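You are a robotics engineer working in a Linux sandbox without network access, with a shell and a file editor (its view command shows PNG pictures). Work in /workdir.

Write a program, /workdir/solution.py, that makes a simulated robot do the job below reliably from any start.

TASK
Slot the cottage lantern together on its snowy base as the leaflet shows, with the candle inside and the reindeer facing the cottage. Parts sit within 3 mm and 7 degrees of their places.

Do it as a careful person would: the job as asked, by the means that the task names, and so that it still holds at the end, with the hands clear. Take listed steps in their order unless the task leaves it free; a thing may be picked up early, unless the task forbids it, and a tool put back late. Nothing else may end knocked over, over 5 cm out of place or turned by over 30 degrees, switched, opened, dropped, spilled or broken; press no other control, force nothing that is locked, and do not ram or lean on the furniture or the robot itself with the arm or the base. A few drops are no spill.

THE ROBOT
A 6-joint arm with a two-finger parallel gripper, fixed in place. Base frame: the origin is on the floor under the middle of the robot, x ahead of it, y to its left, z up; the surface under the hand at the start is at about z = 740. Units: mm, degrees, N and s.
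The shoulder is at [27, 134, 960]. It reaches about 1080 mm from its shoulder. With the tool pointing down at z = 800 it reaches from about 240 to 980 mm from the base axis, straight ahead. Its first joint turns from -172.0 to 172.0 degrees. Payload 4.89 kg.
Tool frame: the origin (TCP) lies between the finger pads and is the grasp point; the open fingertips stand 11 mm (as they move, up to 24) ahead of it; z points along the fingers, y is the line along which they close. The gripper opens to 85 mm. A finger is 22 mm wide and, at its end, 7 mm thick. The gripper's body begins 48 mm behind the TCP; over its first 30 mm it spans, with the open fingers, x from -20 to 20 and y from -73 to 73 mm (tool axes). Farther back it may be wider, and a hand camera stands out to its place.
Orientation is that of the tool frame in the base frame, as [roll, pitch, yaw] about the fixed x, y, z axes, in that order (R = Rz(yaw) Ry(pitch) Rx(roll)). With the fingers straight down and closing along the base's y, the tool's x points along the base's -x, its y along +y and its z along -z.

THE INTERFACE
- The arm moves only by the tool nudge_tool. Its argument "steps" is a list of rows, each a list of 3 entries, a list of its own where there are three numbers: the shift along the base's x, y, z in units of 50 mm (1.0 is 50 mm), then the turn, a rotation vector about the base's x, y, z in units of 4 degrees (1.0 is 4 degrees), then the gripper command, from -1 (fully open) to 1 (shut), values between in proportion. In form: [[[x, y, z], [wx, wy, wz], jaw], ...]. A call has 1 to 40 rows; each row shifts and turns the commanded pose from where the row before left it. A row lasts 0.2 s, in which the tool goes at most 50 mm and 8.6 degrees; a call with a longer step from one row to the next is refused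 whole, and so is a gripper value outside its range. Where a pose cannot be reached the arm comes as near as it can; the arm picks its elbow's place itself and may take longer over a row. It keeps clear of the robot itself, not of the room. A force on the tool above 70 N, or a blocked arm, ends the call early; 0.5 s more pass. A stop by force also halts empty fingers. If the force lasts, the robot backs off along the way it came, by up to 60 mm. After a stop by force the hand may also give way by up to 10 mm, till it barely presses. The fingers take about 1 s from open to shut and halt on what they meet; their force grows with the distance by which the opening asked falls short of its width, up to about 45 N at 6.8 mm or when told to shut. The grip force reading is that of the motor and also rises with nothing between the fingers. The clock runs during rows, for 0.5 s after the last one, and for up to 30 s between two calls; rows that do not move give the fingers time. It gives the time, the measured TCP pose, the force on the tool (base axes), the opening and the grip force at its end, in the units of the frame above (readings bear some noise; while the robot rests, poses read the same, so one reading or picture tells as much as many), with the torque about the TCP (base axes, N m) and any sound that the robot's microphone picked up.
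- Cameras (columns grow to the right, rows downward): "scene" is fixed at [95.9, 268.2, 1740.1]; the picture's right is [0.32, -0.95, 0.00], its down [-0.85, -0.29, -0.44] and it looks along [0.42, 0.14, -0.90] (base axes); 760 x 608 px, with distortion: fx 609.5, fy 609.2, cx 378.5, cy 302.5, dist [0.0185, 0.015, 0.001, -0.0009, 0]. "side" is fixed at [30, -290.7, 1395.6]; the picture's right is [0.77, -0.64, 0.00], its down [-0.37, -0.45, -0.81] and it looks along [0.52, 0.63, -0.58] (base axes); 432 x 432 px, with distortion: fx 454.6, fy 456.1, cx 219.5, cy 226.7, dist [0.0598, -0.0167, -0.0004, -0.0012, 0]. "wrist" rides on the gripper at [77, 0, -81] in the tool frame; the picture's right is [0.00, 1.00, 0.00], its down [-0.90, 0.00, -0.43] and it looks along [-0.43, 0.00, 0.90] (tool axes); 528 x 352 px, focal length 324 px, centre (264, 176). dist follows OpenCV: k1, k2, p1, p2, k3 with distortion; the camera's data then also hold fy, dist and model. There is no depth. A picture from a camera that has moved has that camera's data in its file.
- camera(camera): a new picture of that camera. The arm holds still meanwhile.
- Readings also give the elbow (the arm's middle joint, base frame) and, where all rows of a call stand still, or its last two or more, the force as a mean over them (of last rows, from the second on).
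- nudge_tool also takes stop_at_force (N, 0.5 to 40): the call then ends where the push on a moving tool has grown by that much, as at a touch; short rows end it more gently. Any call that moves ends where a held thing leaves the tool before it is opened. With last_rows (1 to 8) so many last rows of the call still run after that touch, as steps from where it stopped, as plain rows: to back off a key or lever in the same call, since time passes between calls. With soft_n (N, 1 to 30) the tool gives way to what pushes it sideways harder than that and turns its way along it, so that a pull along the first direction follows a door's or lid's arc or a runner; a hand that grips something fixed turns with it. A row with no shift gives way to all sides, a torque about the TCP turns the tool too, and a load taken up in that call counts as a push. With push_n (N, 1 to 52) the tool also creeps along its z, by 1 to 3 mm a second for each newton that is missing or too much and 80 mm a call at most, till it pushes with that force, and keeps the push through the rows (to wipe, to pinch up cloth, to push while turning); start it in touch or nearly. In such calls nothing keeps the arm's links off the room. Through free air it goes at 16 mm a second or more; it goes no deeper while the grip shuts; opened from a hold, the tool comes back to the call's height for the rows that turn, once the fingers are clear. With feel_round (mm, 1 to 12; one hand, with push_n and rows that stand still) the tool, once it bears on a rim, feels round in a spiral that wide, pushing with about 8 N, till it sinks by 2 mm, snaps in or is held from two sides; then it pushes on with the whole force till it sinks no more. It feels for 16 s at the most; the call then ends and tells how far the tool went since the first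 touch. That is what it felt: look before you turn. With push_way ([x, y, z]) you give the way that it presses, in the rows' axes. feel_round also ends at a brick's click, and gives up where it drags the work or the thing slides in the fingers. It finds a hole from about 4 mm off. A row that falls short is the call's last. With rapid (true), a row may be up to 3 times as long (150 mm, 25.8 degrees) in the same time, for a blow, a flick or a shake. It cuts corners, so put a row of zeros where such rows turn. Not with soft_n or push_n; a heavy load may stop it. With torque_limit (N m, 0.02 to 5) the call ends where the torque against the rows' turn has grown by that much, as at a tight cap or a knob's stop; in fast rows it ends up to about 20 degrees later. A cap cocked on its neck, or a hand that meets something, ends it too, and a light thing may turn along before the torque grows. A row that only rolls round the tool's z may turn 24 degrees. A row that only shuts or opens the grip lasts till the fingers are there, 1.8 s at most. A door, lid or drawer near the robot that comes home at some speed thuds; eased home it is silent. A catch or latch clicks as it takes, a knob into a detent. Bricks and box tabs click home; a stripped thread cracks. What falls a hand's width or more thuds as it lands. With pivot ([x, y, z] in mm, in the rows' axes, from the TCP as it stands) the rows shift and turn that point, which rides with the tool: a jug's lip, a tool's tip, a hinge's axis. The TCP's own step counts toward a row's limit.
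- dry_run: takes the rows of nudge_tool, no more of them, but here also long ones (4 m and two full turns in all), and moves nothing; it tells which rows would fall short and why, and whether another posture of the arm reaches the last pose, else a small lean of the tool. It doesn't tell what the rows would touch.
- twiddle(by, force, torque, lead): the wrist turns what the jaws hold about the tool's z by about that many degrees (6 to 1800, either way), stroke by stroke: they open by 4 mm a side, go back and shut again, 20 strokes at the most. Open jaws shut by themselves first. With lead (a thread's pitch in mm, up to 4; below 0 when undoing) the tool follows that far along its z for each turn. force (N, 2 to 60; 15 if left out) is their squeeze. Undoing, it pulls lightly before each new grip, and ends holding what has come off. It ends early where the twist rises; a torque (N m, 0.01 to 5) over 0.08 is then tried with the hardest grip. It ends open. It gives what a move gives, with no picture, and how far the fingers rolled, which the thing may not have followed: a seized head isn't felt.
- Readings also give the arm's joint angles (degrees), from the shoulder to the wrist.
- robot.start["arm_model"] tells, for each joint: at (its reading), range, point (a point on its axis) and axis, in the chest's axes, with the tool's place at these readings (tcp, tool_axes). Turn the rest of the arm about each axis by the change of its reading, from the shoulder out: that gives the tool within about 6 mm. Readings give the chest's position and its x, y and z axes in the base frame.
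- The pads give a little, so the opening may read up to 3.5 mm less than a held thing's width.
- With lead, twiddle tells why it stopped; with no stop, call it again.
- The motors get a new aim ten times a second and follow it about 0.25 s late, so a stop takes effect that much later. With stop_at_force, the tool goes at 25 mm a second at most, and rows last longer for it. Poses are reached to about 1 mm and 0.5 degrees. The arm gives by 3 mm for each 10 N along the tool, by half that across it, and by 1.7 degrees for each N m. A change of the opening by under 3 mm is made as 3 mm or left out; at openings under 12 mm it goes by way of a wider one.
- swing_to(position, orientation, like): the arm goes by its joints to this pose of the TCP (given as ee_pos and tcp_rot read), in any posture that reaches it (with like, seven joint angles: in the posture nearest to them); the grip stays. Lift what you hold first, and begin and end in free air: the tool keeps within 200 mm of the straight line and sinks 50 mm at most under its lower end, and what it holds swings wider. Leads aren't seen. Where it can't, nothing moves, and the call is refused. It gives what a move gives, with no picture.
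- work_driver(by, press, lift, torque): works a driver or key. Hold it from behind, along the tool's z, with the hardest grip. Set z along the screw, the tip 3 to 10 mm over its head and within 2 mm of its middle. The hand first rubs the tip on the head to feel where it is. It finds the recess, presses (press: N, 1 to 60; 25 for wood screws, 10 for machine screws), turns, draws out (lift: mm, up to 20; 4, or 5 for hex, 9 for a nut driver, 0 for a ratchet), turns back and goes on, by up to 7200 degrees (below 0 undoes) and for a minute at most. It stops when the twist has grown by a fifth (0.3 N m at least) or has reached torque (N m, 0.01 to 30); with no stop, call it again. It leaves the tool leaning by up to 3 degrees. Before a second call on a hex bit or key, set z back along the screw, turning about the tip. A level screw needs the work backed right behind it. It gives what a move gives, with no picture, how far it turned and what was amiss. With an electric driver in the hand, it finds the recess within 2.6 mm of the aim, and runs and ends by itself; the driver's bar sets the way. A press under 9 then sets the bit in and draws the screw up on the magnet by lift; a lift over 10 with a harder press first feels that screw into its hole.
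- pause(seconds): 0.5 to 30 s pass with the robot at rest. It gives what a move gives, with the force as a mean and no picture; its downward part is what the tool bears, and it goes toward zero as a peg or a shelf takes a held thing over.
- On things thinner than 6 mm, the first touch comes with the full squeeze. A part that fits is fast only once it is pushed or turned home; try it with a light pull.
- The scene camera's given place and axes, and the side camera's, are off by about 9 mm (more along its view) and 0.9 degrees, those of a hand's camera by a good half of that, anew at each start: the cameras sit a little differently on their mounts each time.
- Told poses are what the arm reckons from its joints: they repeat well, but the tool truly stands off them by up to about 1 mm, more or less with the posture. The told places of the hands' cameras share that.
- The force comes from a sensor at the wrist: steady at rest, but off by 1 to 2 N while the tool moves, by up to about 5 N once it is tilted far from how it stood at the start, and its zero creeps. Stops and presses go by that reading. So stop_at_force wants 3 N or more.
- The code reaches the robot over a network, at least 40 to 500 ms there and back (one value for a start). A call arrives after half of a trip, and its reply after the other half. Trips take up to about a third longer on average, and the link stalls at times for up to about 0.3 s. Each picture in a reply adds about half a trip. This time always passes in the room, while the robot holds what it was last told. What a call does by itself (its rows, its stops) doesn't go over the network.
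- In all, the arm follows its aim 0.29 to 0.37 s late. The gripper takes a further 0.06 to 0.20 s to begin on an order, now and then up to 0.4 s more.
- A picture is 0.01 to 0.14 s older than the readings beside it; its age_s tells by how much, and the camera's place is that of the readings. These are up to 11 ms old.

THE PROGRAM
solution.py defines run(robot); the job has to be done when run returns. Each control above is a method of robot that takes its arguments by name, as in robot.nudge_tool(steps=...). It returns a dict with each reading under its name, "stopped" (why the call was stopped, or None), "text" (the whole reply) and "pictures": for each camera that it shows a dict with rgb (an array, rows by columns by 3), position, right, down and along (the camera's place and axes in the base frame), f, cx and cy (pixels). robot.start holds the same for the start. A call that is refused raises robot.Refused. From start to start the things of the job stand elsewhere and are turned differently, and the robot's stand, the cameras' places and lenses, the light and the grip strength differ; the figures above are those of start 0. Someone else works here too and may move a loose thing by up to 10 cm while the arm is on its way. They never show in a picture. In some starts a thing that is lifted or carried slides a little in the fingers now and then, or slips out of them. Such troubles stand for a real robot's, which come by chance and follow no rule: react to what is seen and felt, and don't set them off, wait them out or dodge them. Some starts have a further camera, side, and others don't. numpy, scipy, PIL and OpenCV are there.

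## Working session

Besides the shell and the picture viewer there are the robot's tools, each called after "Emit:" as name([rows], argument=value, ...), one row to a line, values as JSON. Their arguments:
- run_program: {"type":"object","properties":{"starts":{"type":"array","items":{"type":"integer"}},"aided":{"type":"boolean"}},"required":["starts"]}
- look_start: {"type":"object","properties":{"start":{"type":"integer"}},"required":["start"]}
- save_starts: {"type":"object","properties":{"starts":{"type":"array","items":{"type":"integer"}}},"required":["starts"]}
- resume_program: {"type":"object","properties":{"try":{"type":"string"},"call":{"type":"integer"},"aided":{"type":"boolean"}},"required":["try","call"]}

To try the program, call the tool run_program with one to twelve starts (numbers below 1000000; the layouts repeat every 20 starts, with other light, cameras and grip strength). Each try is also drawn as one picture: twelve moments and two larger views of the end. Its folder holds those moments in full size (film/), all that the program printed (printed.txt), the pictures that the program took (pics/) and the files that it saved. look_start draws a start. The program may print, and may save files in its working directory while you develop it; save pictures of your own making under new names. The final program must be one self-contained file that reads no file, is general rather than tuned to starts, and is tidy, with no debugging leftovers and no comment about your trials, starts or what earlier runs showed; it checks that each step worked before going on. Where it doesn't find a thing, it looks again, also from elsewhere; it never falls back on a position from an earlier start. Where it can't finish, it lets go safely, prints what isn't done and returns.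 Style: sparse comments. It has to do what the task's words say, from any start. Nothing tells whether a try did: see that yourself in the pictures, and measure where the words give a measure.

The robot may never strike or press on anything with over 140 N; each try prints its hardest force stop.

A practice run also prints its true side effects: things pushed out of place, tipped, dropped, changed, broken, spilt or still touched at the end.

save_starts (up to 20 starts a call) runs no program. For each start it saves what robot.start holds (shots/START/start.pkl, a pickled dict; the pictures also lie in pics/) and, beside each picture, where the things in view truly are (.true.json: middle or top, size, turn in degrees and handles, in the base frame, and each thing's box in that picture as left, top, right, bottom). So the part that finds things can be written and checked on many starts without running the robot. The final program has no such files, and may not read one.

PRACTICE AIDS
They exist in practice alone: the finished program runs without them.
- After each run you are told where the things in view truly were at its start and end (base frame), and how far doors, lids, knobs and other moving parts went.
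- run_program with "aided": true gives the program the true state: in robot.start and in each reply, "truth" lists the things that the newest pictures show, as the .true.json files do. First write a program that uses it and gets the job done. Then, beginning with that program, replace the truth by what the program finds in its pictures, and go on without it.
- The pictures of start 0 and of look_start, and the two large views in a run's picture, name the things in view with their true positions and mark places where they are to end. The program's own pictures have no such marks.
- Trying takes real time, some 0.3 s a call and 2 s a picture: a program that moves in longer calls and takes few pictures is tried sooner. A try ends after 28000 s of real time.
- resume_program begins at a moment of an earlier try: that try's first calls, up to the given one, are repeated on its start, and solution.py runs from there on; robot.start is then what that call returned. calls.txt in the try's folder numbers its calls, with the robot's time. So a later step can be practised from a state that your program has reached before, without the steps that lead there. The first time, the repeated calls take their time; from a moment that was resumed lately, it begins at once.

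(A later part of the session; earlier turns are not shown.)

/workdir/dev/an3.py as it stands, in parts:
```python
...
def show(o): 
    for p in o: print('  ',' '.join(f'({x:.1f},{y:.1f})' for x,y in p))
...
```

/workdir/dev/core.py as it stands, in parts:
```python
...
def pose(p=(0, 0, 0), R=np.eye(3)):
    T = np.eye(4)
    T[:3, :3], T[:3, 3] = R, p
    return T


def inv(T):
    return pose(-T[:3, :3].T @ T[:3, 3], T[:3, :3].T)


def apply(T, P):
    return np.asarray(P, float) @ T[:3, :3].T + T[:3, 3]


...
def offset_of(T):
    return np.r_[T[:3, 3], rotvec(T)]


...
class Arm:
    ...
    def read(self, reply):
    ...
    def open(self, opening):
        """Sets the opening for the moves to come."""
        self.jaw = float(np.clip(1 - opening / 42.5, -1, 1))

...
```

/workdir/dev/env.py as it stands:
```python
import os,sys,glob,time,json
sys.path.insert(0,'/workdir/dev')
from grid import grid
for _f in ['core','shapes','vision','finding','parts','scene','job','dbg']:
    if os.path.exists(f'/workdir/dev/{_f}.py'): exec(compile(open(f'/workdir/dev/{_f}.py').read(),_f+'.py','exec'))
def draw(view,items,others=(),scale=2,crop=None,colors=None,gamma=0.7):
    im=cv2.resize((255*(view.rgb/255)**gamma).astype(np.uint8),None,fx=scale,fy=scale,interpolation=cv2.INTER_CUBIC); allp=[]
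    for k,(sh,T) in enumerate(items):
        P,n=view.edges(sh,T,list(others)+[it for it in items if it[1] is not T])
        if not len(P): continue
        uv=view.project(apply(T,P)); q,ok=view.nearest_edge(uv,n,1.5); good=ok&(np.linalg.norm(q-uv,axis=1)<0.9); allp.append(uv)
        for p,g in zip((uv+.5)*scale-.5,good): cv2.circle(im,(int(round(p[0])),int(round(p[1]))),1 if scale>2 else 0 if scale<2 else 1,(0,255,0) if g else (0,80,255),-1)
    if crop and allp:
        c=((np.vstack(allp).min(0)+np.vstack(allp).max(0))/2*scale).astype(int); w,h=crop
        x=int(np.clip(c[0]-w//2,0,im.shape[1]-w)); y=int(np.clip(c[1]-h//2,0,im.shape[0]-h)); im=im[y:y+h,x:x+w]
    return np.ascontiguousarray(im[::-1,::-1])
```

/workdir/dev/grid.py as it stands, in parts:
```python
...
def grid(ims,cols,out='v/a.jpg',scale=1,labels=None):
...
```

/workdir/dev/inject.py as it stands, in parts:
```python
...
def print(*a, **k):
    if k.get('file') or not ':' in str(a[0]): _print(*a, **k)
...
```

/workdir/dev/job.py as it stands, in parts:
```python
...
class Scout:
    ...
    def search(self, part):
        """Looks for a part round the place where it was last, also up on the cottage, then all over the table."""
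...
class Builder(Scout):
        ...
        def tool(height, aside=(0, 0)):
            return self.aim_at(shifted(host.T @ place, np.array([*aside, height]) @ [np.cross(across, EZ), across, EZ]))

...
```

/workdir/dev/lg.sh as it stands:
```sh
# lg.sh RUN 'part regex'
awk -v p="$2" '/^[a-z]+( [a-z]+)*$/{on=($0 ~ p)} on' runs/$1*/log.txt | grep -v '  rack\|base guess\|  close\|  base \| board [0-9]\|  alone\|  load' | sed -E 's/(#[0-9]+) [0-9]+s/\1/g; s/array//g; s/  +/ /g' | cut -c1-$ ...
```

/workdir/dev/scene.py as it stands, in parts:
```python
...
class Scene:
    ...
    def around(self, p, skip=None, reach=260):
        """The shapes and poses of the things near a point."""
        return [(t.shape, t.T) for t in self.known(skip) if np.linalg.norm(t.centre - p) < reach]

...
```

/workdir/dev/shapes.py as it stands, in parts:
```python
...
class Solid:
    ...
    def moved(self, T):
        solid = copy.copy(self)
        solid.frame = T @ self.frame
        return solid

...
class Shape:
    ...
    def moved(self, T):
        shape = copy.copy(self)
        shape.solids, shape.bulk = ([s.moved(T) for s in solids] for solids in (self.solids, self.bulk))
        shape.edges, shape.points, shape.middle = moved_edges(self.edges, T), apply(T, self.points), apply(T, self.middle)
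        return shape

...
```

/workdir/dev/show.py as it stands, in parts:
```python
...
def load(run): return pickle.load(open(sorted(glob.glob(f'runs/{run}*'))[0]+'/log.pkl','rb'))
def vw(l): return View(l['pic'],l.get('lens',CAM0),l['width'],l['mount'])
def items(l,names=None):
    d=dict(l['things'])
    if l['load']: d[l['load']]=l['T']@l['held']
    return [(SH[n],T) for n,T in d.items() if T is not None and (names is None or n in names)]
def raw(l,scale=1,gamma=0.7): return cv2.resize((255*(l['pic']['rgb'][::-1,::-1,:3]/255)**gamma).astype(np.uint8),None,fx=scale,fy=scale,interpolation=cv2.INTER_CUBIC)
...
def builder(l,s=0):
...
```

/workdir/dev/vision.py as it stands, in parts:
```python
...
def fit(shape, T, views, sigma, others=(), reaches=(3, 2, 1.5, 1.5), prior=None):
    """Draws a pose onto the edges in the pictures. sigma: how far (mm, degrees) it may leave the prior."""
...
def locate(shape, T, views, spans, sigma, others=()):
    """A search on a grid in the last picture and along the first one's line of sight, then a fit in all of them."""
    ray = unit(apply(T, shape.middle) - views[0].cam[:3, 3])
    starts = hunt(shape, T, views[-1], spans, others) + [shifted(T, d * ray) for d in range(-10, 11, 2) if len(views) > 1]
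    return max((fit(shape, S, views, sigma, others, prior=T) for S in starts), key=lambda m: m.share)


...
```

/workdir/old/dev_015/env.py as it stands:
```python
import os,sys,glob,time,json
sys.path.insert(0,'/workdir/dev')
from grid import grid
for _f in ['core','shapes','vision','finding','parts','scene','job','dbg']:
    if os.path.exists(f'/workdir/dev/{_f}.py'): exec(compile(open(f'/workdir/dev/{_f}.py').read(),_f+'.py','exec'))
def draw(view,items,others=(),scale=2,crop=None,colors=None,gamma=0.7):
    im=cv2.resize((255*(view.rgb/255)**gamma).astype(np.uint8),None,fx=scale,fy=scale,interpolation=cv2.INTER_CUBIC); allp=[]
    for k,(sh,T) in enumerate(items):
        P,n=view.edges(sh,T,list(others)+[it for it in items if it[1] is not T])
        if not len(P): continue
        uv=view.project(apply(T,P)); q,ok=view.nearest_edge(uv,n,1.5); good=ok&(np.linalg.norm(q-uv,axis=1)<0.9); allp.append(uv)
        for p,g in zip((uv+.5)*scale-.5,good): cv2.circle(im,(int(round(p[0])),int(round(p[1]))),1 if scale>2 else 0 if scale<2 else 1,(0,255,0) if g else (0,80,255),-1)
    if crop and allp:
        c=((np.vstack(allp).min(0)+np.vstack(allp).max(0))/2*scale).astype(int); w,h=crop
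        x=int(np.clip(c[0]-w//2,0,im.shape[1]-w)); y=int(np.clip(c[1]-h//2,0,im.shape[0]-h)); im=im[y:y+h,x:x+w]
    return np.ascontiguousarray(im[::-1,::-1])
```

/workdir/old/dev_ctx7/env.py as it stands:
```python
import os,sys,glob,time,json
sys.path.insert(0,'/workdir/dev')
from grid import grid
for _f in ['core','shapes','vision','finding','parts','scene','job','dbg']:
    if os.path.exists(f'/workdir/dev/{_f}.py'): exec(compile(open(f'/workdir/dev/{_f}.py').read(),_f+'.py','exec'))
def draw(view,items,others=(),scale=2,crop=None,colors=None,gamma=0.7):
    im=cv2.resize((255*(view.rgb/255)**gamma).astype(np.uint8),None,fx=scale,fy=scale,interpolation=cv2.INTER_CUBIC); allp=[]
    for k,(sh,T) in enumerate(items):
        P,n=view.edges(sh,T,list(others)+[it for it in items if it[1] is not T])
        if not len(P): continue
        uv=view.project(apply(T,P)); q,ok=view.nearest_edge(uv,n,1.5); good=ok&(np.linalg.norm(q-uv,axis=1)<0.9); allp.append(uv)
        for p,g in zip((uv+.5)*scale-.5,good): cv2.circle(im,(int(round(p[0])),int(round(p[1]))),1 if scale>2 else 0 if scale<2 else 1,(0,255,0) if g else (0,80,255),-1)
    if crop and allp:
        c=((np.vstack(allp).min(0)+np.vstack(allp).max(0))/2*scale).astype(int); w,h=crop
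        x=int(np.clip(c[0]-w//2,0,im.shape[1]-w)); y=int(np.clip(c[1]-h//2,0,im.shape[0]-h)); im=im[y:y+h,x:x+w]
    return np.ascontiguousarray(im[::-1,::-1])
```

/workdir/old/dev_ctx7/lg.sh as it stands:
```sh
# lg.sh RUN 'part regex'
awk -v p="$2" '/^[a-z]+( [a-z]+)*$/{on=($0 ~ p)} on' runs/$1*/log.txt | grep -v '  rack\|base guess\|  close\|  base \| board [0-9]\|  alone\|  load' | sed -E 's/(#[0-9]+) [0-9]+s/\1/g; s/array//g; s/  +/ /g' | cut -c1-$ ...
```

View /workdir/v/a.jpg

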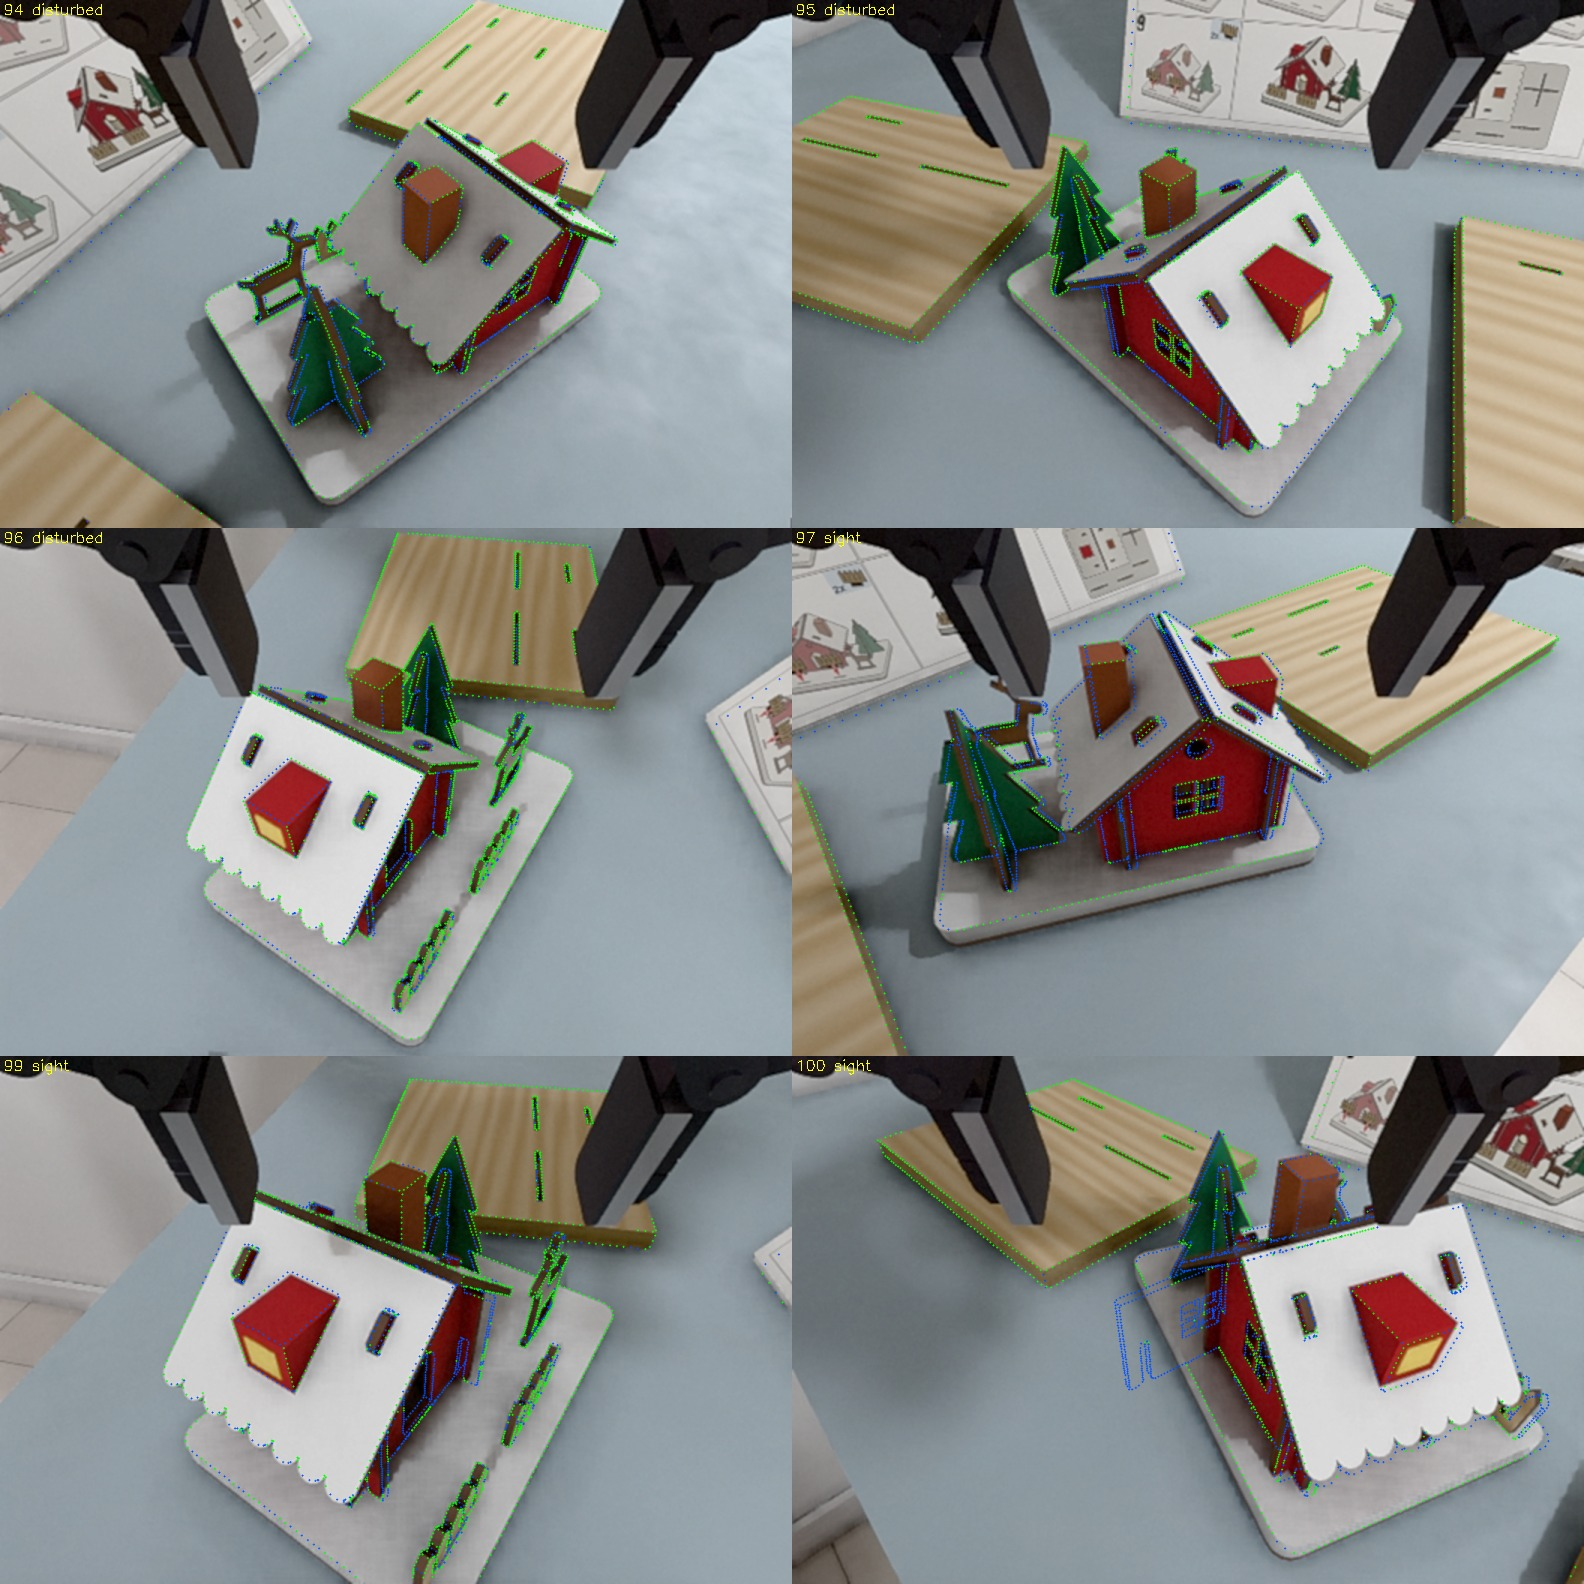

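```bash
cd /workdir; python3 - <<'E'
import re,glob
for f in sorted(glob.glob('runs/019*/log.txt')):
    part=''; n=0; pic=''
    for line in open(f):
        if re.match(r'^[a-z]+( [a-z]+)*$',line.strip()): part=line.strip()
        m=re.findall(r'#(\d+)',line)
        if m: pic=m[-1]
        m=re.search(r'  base ([\d.]+) (\d+) \[(.*)\]',line)
        if m:
            n+=1; d=[float(x) for x in m.group(3).split()]
            if (max(abs(d[0]),abs(d[1]))>1.3 or float(m.group(1))<.7) and int(pic)<125: print(f[5:16],part,pic,m.group(1),m.group(2),d[:2],d[5])
E
bash dev/lg.sh 019_start53 'chimney roof' 150 | head -50;  grep -A26 '^left fence' runs/019_start40/log.txt | cut -c1-150
```

```text
019_start40 left fence 75 0.67 33 [-0.1, -0.1] -0.0
019_start40 left fence 76 0.84 187 [-2.9, 0.1] -0.0
019_start40 left fence 78 0.96 182 [3.2, 0.2] 0.1
019_start40 left fence 79 0.6 30 [0.0, -0.2] -0.0
019_start40 left fence 80 0.86 187 [-2.9, 0.1] -0.1
019_start40 left fence 82 0.95 184 [2.8, -0.1] -0.1
019_start40 left fence 83 0.68 25 [0.1, -0.3] 0.1
019_start40 left fence 84 0.83 193 [-2.9, -0.2] 0.1
019_start40 left fence 86 0.91 184 [3.5, 0.2] 0.1
019_start40 left fence 88 0.84 191 [-3.6, -0.1] 0.0
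019_start40 left fence 90 0.95 182 [3.2, 0.1] 0.1
019_start40 left fence 91 0.64 44 [0.4, -0.1] 0.1
019_start40 left fence 92 0.85 189 [-3.2, 0.1] -0.1
019_start40 left fence 94 0.95 184 [3.0, 0.1] -0.0
019_start40 left fence 95 0.54 35 [0.8, -1.2] -0.7
019_start40 left fence 110 0.68 34 [0.3, -0.0] -0.1
019_start40 left fence 111 0.85 192 [-3.4, -0.3] 0.1
019_start40 left fence 113 0.96 180 [3.0, 0.5] 0.1
019_start40 left fence 114 0.63 38 [-0.3, -1.2] 0.9
019_start40 right fence 120 0.87 181 [-1.7, -0.1] 0.1
019_start40 right fence 123 0.95 191 [1.5, 0.2] -0.0
019_start41 candle 25 0.96 93 [-1.5, -0.4] -0.0
019_start47 dormer roof 55 0.68 152 [1.1, -0.2] -0.0
019_start47 left fence 90 0.64 28 [-0.2, -0.1] -0.0
019_start53 right fence 114 0.65 198 [-0.2, -0.4] -0.1
019_start56 left fence 84 0.75 87 [-4.1, 0.1] 0.3
019_start56 left fence 86 0.95 176 [3.4, -0.5] -0.4
019_start56 left fence 88 0.69 83 [0.2, -0.3] 0.0
019_start56 right fence 96 0.78 180 [-2.0, -0.0] 0.0
019_start56 right fence 97 0.89 143 [2.5, -0.4] 0.0
019_start56 right fence 99 0.91 152 [-2.4, 0.3] -0.0
019_start56 right fence 101 0.9 135 [2.8, -0.1] -0.0
019_start58 candle 25 1.0 97 [-2.0, -0.2] 0.0
019_start58 right fence 85 0.72 142 [0.6, 1.5] -0.0
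019_start58 right fence 88 0.89 132 [-0.6, -1.8] -0.0
chimney roof
#52 sight 0.89 300 [ 0. 1.1 1. 0.2 0.3 -0.2]
 near [-0.1 -0.4 -0.6 0. -0.4 0.2] tilt 20 grip 18 False [-19.2 0. 33.6]
 grip 18.0 force [ 0.1 0.7 -1.8] err [ 0.8 -1.2 0.1 0. 0.1 0.2]
 out [ 0. 0. 16.]
 tabs [[-0.24, -31.36, 0.24], [-0.12, 32.26, 0.48]]
 miss 0.39 155 [-0.15, -0.45, -0.52] 0
 miss 0.4 160 [-0.36, -0.09, -0.58] 0.6941986630470734
 seat 0 [-1.8 0.2 8.7 0.6 0.3 0. ] F [ 0. -0.8 1.1] True
 tabs [[-0.14, -31.89, 0.34], [-0.09, 32.06, 0.5]]
 miss 0.47 164 [-0.23, -0.98, 0.31] 0
 miss 0.49 164 [0.19, 0.46, -0.4] 0
 miss 0.43 162 [0.03, 0.09, -0.61] -0.7027273400711906
 seat 0.4 [-1. 0.7 8.3 -0.4 0.4 0.4] F [-0.3 -0.6 -0.9] True
 tabs [[0.02, -31.25, 0.44], [-0.15, 32.67, 0.48]]
 miss 0.41 175 [0.02, -0.16, -0.15] 0
 seat -0.4 [-0.5 -0.2 7. 0.3 0.5 -0.2] F [ 0.1 -0.7 -1. ] True
 tabs [[-0.16, -31.83, 0.35], [-0.22, 31.93, 0.45]]
 miss 0.33 167 [-0.04, -0.0, -0.4] 0
 seat 0 [-1.2 0.7 7.9 -0.2 0. -0.1] F [-0.1 -1. -0.6] True
 tabs [[-0.24, -31.71, 0.3], [-0.3, 32.11, 0.42]]
 miss 0.39 168 [-0.06, -0.36, -0.29] 0
 miss 0.36 168 [-0.13, -0.21, -0.3] 0.5524359809352329
 seat 0.8 [-1.4 0.7 7.7 0.1 0.5 0.2] F [-0.2 -1.1 -0.5] True
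 tabs [[-0.29, -31.21, 0.27], [-0.28, 32.55, 0.45]]
 miss 0.43 181 [1.21, -0.17, 0.22] 0
 miss 0.41 169 [-0.26, -0.38, 0.52] 0
 miss 0.39 167 [-0.2, -0.0, 0.16] 0.5836815660580178
 seat -0.8 [-2.8 -0.6 8.4 0.6 0.2 0.2] F [-1.2 -0.7 2.6] True
TROUBLE chimney roof it didn't go in
 rest 52 False (([540.4, 379.8, 759.6, 0. , 0. , 0. ]), 20)
 down [-0.3 -0.6 -0.5 -0.1 -0.2 0.4] [-0.1 -0.8 0.2] True
#83 sight 0.82 351 [ 0.2 -0.5 0.2 -0. -0. 0.5]
 near [ 0.2 0. 0.1 0. -0. -0.1] tilt 20 grip 18 False [-19.2 0. 33.6]
 grip 18.0 force [ 0.5 -0.9 0. ] err [ 0.6 0.1 0.1 0.1 -0. -0.2]
 out [ 0. -0. 16.]
 tabs [[-0.33, -31.6, 0.26], [-0.32, 32.16, 0.43]]
 miss 0.37 179 [0.48, -0.22, -0.09] 0
 seat 0 [-0.7 -0.3 7.1 -0.3 0.4 -0.2] F [ 0.3 -0.9 -0.5] True
 tabs [[-0.26, -32.07, 0.33], [-0.28, 31.69, 0.48]]
 miss 0.38 180 [0.17, -0.13, 0.5] 0
 seat 0.4 [ 0.4 0. 0.2 0. -0.3 0. ] F [-7. -1.7 8. ] False
 sight 0.91 294 [ 0.1 -1.1 -0. -0.3 0.9 -0.1]

left fence
#72 643s   sight 0.94 287 [ 0.1 -0.7  0.2 -0.3 -0.1 -0.4]
#73 648s   alone 0.91
  near [ 0.   0.2 -0.2 -0.3  0.1  0.3] tilt 15 grip 47 False [ 0.   2.5 30.3]
  grip 46.7 force [-2.2 -0.1  0.1] err [-0.4 -0.2 -0.  -0.4  0.   0.2]
  out [-0. -0. 16.]
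#74 661s   load 0.83 0.83 321 [-0.2  0.1  0.1  0.2 -0.7 -0.3]
  base 0.92 202 [ 0.2 -0.2 -0.1  0.   0.   0. ]
#75 666s   load 0.81 0.81 319 [-0.   0.   0.  -0.   0.1 -0.1]
  base 0.67 33 [-0.1 -0.1  0.  -0.   0.  -0. ]
  seat (0, 0) [-0.4  0.2 20.6  0.  -0.1  0. ] -> [-0.3  0.5 -0.6 -0.2  0.1 -0. ] F [-2.  -0.4 11.5] False
#76 686s   base 0.84 187 [-2.9  0.1 -0.  -0.  -0.  -0. ]
  sight 0.91 278 [-0.1  0.2 -0.   0.  -0.1  0. ]
#77 694s   alone 0.92
  near [-0.4 -0.2 -0.1  0.   0.1 -0.1] tilt 15 grip 47 False [ 0.   2.5 30.3]
  grip 46.7 force [-1.2 -1.2  2. ] err [ 0.1 -0.3 -0.4  0.   0.2  0.1]
  out [ 0. -0. 16.]
#78 705s   load 0.82 0.82 314 [-0.6 -0.   0.2 -0.  -0.  -0.1]
  base 0.96 182 [ 3.2  0.2 -0.1 -0.   0.   0.1]
#79 710s   load 0.81 0.81 313 [ 0.   0.  -0.   0.   0.1 -0. ]
  base 0.6 30 [ 0.  -0.2 -0.   0.  -0.  -0. ]
  seat (0, 0) [-0.1 -0.2 20.5 -0.   0.  -0.1] -> [ 0.2 -0.  -0.5 -0.   0.  -0.1] F [-0.8 -0.1  1.9] True
#80 728s   base 0.86 187 [-2.9  0.1 -0.  -0.  -0.  -0.1]
  sight 0.9 279 [ 0.4  0.1  0.1  0.7 -0.2  0. ]
#81 734s   alone 0.85
  near [-0.4 -0.3 -0.1 -0.3  0.2 -0.1] tilt 14 grip 47 False [ 0.   2.5 30.3]
  grip 46.7 force [-1.   0.1  1.4] err [ 0.3 -0.7 -0.3  0.2 -0.1  0. ]
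```

```bash
cd /workdir; cat > /tmp/a.py <<'E'
exec(open('/workdir/dev/show.py').read())
ims=[];lab=[]
for r,idx in (('019_start40',[76,75]),('019_start56',[84]),('019_start58',[85])):
    L=load(r)
    for i in idx:
        ims+= [draw(vw(L[i]),items(L[i],['base']),items(L[i]),scale=3,crop=(790,528))]; lab.append(r+' %d'%i)
grid(ims,2,labels=lab)
E
OMP_NUM_THREADS=1 python3 /tmp/a.py
```

```text
(no output)
```

View /workdir/v/a.jpg

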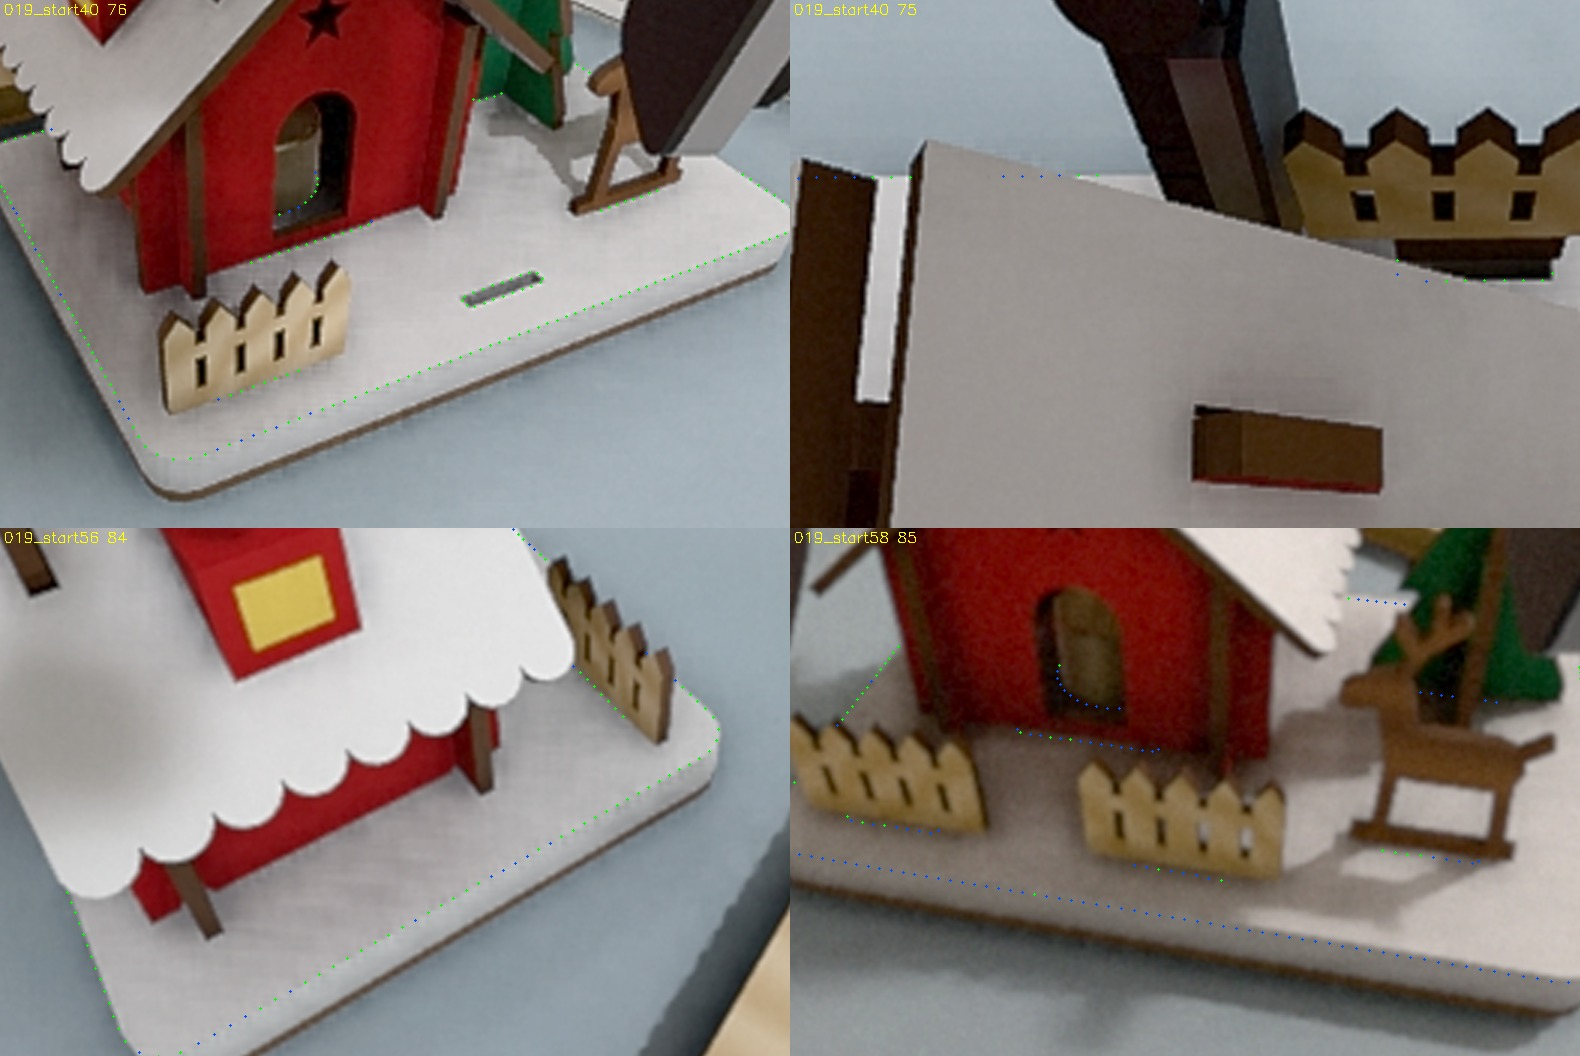

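```bash
cd /workdir; grep -A14 '^chimney roof' runs/019_start53/log.txt | cut -c1-150; cat > /tmp/a.py <<'E'
exec(open('/workdir/dev/show.py').read())
L=load('019_start53'); ims=[]
for i in (54,56):
    ims+= [raw(L[i],1.5), cv2.resize(draw(vw(L[i]),items(L[i]),scale=3),None,fx=.5,fy=.5,interpolation=cv2.INTER_AREA)]
grid(ims,2)
E
OMP_NUM_THREADS=1 python3 /tmp/a.py; for r in runs/019*; do echo $r $(awk '/^[a-z]+( [a-z]+)*$/{p=$1} /seat [-0-9]/{n[p]++} END{print n["dormer"], n["chimney"]}' $r/log.txt); done;  for r in runs/012* runs/016* runs/018*; do echo -n "$(awk '/^[a-z]+( [a-z]+)*$/{p=$1} /seat [-0-9]/{n[p]++} END{print n["dormer"]"/"n["chimney"]}' $r/log.txt) "; done
```

```text
chimney roof
#52 474s   sight 0.89 300 [ 0.   1.1  1.   0.2  0.3 -0.2]
#53 480s   alone 0.94
  near [-0.1 -0.4 -0.6  0.  -0.4  0.2] tilt 20 grip 18 False [-19.2   0.   33.6]
  grip 18.0 force [ 0.1  0.7 -1.8] err [ 0.8 -1.2  0.1  0.   0.1  0.2]
  out [ 0.  0. 16.]
#54 499s   load 0.77 0.77 250 [ 0.5  0.2  0.1  0.1 -0.3 -0.1]
  base 0.81 158 [-0.  -0.1  0.1 -0.  -0.  -0. ]
  tabs [[-0.24, -31.36, 0.24], [-0.12, 32.26, 0.48]]
#55 504s   load 0.81 0.81 248 [-0.   0.  -0.  -0.   0.1 -0. ]
  miss 0.39 155 [-0.15, -0.45, -0.52] 0
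#56 505s   load 0.82 0.82 250 [-0.  -0.1  0.  -0.  -0.1 -0. ]
  miss 0.4 160 [-0.36, -0.09, -0.58] 0.6941986630470734
  seat 0 [-1.8  0.2  8.7  0.6  0.3  0. ] F [ 0.  -0.8  1.1] True
#57 514s   load 0.82 0.82 249 [ 0.   0.  -0.   0.2 -0.   0.1]
runs/019_start40 1 1
runs/019_start41 1 2
runs/019_start47 1 3
runs/019_start53 1 8
runs/019_start55 48
runs/019_start56 1 1
runs/019_start58 1 1
runs/019_start59 4 1
3/1 4/1 /1 1/2 5/2 6/ 1/2 1/6 / / / 5/2 1/1 1/7 1/1 1/1 /1 1/1 1/1 2/ 1/1 1/2 
```

View /workdir/v/a.jpg

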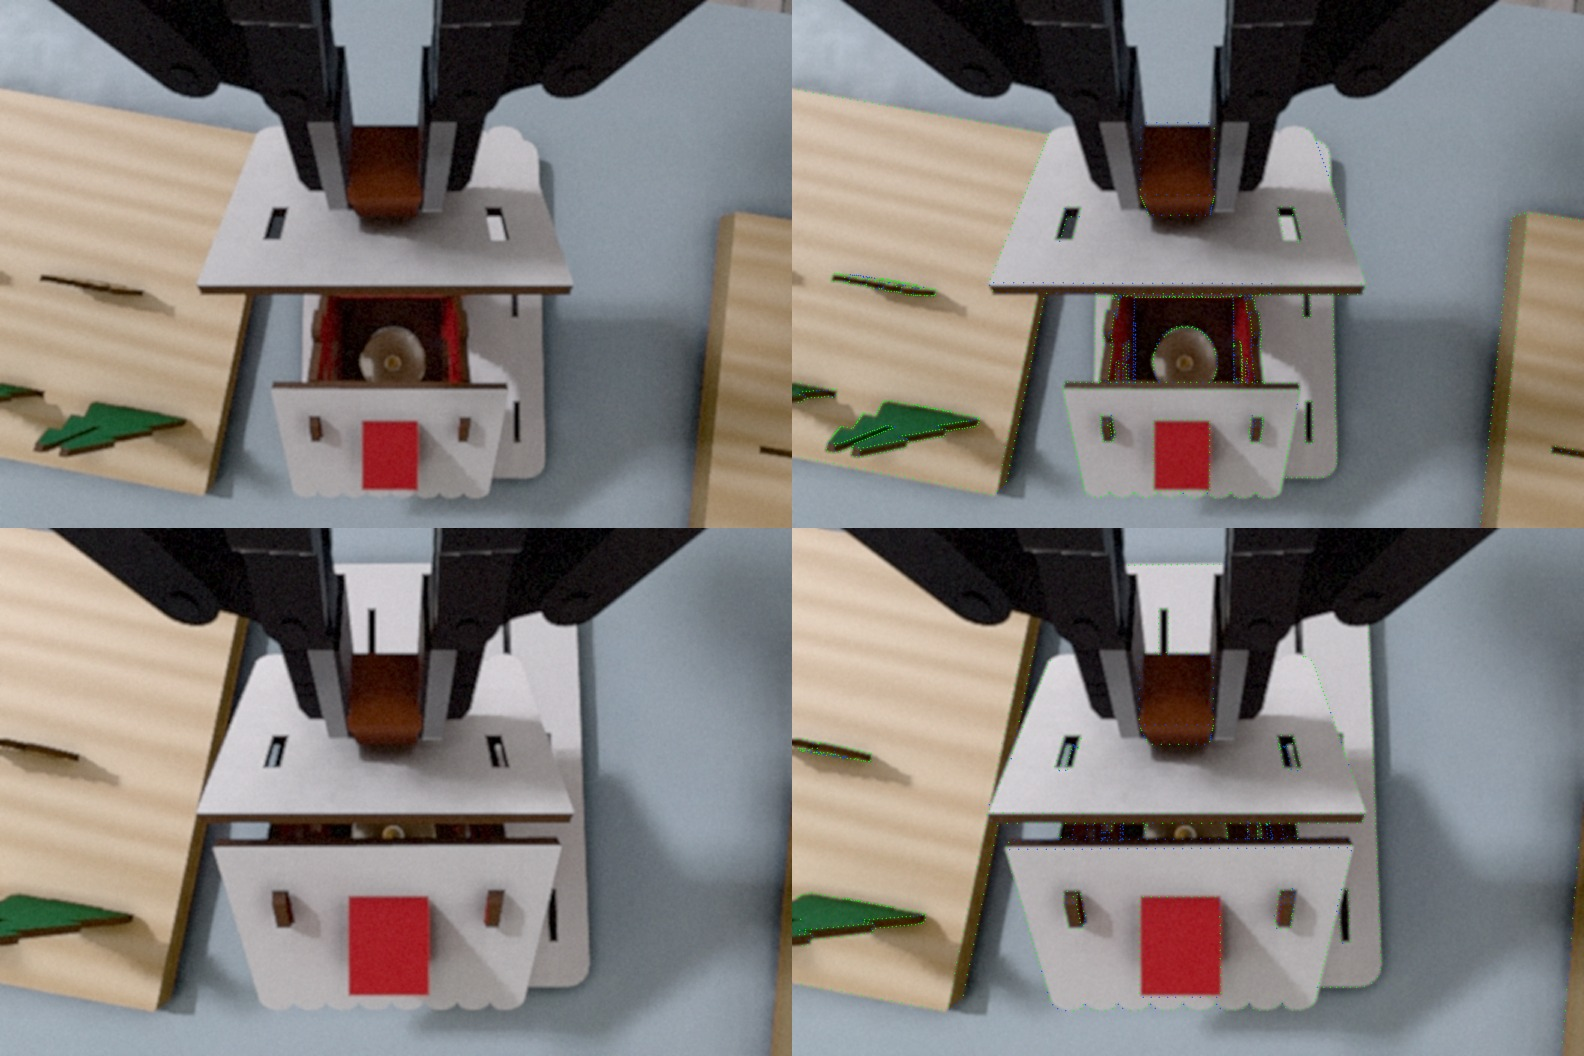

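```bash
cd /workdir; cat > dev/r2.py <<'E'
exec(open('/workdir/dev/show.py').read())
import re
rows=[]
for run in sys.argv[1:]:
    L=load(run); pic=0; att=[]
    for line in open(glob.glob(f'runs/{run}*')[0]+'/log.txt'):
        m=re.findall(r'#(\d+)',line)
        if m: pic=int(m[-1])
        m=re.match(r'\s+seat ([-\d.]+) \[(.*?)\]',line)
        if m and L[pic]['tag']=='line_up': att.append((pic,float(m.group(1)),[float(x) for x in m.group(2).split()]))
    for i,bias,end in att[:14]:
        l=L[i]; k=max(k for k in range(i) if L[k]['tag']=='check_on'); j=builder(l,0); sc=j.scene; roof=j.P[l['load']]
        if 'chim' not in roof.name: continue
        high,near=vw(L[k]),vw(l); gables=[j.P['door gable'],j.P['window gable']]; dor=j.P['dormer roof']
        if not dor.placed: continue
        for p in sc.parts:
            if p.placed: p.T=sc.base.T@p.place
        roof.T=high.tool@L[k+1]['held']
        for g in gables: g.T=locate(g.shape,g.T,[high],(0,0,0,2,0,0),(0.4,0.4,0.2,1.5,0.2,1),sc.around(g.centre,g)).T
        md=locate(dor.shape,dor.T,[high],(1,2,0,0,0,0),(1,2,1,.5,.5,1),sc.around(dor.centre,dor)); dor.T=md.T
        seat=sc.base.T@roof.place
        tabs=np.array([apply(inv(seat),max(apply(g.T,[(23.6,0,82.9),(-23.6,0,82.9)]),key=lambda p:p@seat[:3,0]))-[-16,0,3] for g in gables])
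        far=np.array([apply(inv(seat),min(apply(g.T,[(23.6,0,82.9),(-23.6,0,82.9)]),key=lambda p:p@seat[:3,0])) for g in gables])
        dy=apply(inv(seat),apply(dor.T,[-16,0,-2]))[1]
        seat=seat@pose(tabs.mean(0)*[1,1,0])
        roof.T=fit(roof.shape.moved(l['held']),near.tool,[near],(6,.4,6,.5,8,.5),sc.around(roof.centre,roof)).T@l['held']
        out=[]
        for marks in (gables,gables+[dor]):
            pair=Shape(*(s.moved(inv(seat)@g.T) for g in marks for s in g.shape.solids))
            seen=fit(pair,seat,[near],(.3,1,.3,.05,.05,.05),[(p.shape,p.T) for p in sc.parts if p.placed and p not in marks]+[(roof.shape,roof.T)])
            rel=inv(seen.T)@roof.T; out.append('%.2f x%5.2f y%5.2f z%5.2f'%(seen.share,*apply(rel,[-16,0,-4])-[-16,0,-4]))
        print(run[4:],i,'OK ' if end[2]<4.5 else 'no ','b%4.1f'%bias,'gap %.2f tab %5.2f far %5.2f dor %5.2f'%(np.ptp(tabs[:,1]),tabs[:,1].mean(),far[:,1].mean(),dy),*out,'yaw %.1f'%offset_of(rel)[5],'end',end[:3],flush=True)
E
export OMP_NUM_THREADS=1; (python3 dev/r2.py 019_start53 019_start40 019_start41 019_start47 019_start56 019_start58 019_start59 > /tmp/o1 & python3 dev/r2.py 016_start11 016_start13 016_start3 016_start4 018_start14 018_start17 018_start6 018_start7 > /tmp/o2; wait; cat /tmp/o1 /tmp/o2)
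```

```text
start53 56 no  b 0.0 gap 63.83 tab  0.43 far  0.63 dor  0.10 0.40 x-5.04 y-0.08 z10.20 0.70 x-5.28 y-0.16 z10.29 yaw 0.1 end [-1.8, 0.2, 8.7]
start53 60 no  b 0.4 gap 64.13 tab  0.10 far  0.15 dor -0.25 0.45 x-4.62 y 0.49 z10.18 0.72 x-4.77 y 0.53 z10.33 yaw 0.2 end [-1.0, 0.7, 8.3]
start53 62 no  b-0.4 gap 64.09 tab  0.74 far  0.85 dor  0.39 0.39 x-4.65 y-0.57 z10.53 0.70 x-4.93 y-0.56 z10.47 yaw -0.2 end [-0.5, -0.2, 7.0]
start53 64 no  b 0.0 gap 63.93 tab  0.06 far  0.17 dor -0.28 0.32 x-4.78 y-0.00 z10.36 0.70 x-4.97 y-0.04 z10.35 yaw -0.2 end [-1.2, 0.7, 7.9]
start53 67 no  b 0.8 gap 63.99 tab  0.23 far  0.43 dor -0.11 0.35 x-4.90 y 0.55 z10.49 0.67 x-5.24 y 0.58 z10.45 yaw 0.5 end [-1.4, 0.7, 7.7]
start53 71 no  b-0.8 gap 63.98 tab  0.69 far  0.92 dor  0.26 0.36 x-4.96 y-0.85 z10.96 0.69 x-5.38 y-0.86 z10.92 yaw 0.3 end [-2.8, -0.6, 8.4]
start53 86 no  b 0.0 gap 63.91 tab  0.32 far  0.54 dor -0.14 0.35 x-4.31 y-0.29 z10.72 0.68 x-4.94 y-0.37 z10.59 yaw -0.1 end [-0.7, -0.3, 7.1]
start53 88 OK  b 0.4 gap 63.92 tab -0.14 far -0.05 dor -0.59 0.40 x-4.56 y 0.19 z11.32 0.69 x-4.81 y 0.22 z11.20 yaw 0.0 end [0.4, 0.0, 0.2]
start40 55 OK  b 0.0 gap 64.33 tab  0.38 far -0.22 dor -0.62 0.59 x-4.42 y 0.27 z10.56 0.75 x-4.61 y 0.22 z10.58 yaw -0.2 end [-0.4, 0.9, -0.3]
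start41 66 no  b 0.0 gap 64.26 tab  0.45 far  0.37 dor  0.81 0.55 x-4.63 y-0.03 z10.75 0.74 x-5.06 y-0.02 z10.85 yaw 0.1 end [-0.4, 1.0, 7.9]
start41 68 OK  b 0.4 gap 64.22 tab  0.43 far  0.52 dor  0.88 0.48 x-4.87 y 0.46 z10.88 0.76 x-5.10 y 0.45 z10.94 yaw -0.0 end [0.1, 0.6, 0.2]
start47 64 no  b 0.0 gap 64.41 tab -0.08 far  0.01 dor  0.09 0.49 x-5.65 y-0.01 z10.05 0.73 x-5.99 y-0.07 z10.08 yaw 0.1 end [-0.4, -0.2, 8.0]
start47 67 no  b 0.4 gap 64.50 tab  0.03 far  0.10 dor  0.13 0.44 x-5.26 y 0.19 z11.10 0.73 x-5.69 y 0.11 z10.92 yaw 0.1 end [-1.6, -0.6, 6.8]
start47 70 OK  b-0.4 gap 64.03 tab  0.01 far  0.01 dor -0.15 0.42 x-4.92 y-0.24 z10.52 0.69 x-5.17 y-0.22 z10.54 yaw 0.1 end [-0.6, -0.7, -0.1]
start56 63 OK  b 0.0 gap 64.46 tab -0.31 far  0.23 dor  0.18 0.46 x-4.81 y-0.14 z10.36 0.73 x-4.99 y-0.10 z10.35 yaw 0.2 end [-0.1, 0.7, -0.1]
start58 58 OK  b 0.0 gap 64.22 tab -0.10 far  0.28 dor -0.22 0.43 x-5.39 y 0.23 z10.97 0.68 x-5.20 y 0.24 z11.14 yaw 0.3 end [-0.1, -1.5, 0.1]
start59 66 OK  b 0.0 gap 64.32 tab  0.35 far  0.22 dor  0.48 0.48 x-4.93 y-0.02 z10.53 0.77 x-5.33 y-0.01 z10.34 yaw 0.3 end [-0.4, 0.1, 0.2]
start11 92 OK  b 0.0 gap 64.14 tab  0.22 far  0.29 dor -0.12 0.56 x-4.38 y 0.05 z10.97 0.74 x-4.52 y 0.07 z11.10 yaw 0.1 end [0.2, 0.6, 0.5]
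start13 105 no  b 0.0 gap 64.19 tab -0.05 far  0.08 dor -0.25 0.57 x-5.50 y-0.22 z10.34 0.79 x-5.49 y-0.20 z10.52 yaw -0.2 end [-1.6, -0.3, 8.4]
start13 107 no  b 0.4 gap 64.05 tab -0.16 far -0.22 dor -0.39 0.53 x-4.91 y 0.36 z10.74 0.76 x-5.30 y 0.34 z10.55 yaw 0.1 end [-0.8, 0.2, 7.8]
start13 111 no  b-0.4 gap 64.20 tab -0.06 far  0.04 dor -0.26 0.47 x-4.76 y-0.46 z10.54 0.73 x-5.16 y-0.53 z10.52 yaw 0.1 end [-2.4, -0.5, 8.4]
start13 113 no  b 0.0 gap 64.17 tab -0.04 far -0.02 dor -0.23 0.48 x-5.07 y-0.01 z10.66 0.76 x-5.23 y 0.01 z10.45 yaw 0.2 end [-0.8, -0.2, 7.9]
start13 115 no  b 0.8 gap 64.13 tab -0.06 far -0.19 dor -0.29 0.54 x-4.59 y 0.71 z10.57 0.77 x-4.83 y 0.74 z10.61 yaw -0.0 end [-0.7, 0.4, 8.1]
start13 117 no  b-0.8 gap 64.00 tab -0.08 far -0.04 dor -0.21 0.50 x-4.64 y-1.07 z10.57 0.77 x-4.79 y-1.05 z10.53 yaw -0.1 end [-1.8, -0.9, 8.6]
start13 133 OK  b 0.0 gap 63.93 tab  0.02 far  0.08 dor -0.20 0.51 x-4.49 y-0.10 z10.43 0.75 x-4.68 y-0.17 z10.55 yaw 0.0 end [0.2, 0.5, -0.2]
start3 118 OK  b 0.0 gap 64.04 tab  0.12 far  0.18 dor -0.34 0.34 x-3.57 y-0.13 z10.42 0.68 x-3.79 y-0.10 z10.27 yaw 0.2 end [0.1, 0.5, 0.4]
start4 129 OK  b 0.0 gap 64.00 tab  0.62 far  0.08 dor -1.08 0.53 x-4.66 y-0.01 z11.02 0.32 x-4.74 y-0.00 z10.98 yaw -0.2 end [-0.1, 0.3, -0.1]
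start14 107 OK  b 0.0 gap 64.88 tab -0.67 far -0.38 dor -0.28 0.52 x-4.48 y-0.23 z10.96 0.74 x-4.80 y-0.20 z10.90 yaw -0.0 end [0.0, 0.6, -0.1]
start17 245 OK  b 0.0 gap 64.11 tab  0.02 far -0.15 dor  0.00 0.66 x-4.28 y-0.17 z10.12 0.61 x-4.23 y-0.17 z10.05 yaw 0.0 end [-0.5, -0.6, 0.0]
start6 193 OK  b 0.0 gap 63.90 tab  0.66 far  0.59 dor  0.47 0.54 x-4.38 y 0.18 z10.84 0.78 x-4.75 y 0.06 z11.14 yaw 0.2 end [0.1, 0.3, 0.2]
start7 99 no  b 0.0 gap 64.93 tab -1.24 far -1.27 dor -1.18 0.58 x-3.91 y 0.25 z11.43 0.77 x-4.40 y 0.22 z11.38 yaw 0.2 end [-0.8, -0.0, 6.1]
start7 101 OK  b 0.4 gap 64.11 tab -0.54 far -0.51 dor -0.51 0.57 x-3.69 y 0.55 z10.64 0.78 x-3.96 y 0.57 z10.69 yaw 0.2 end [-0.2, 0.5, -0.5]
```

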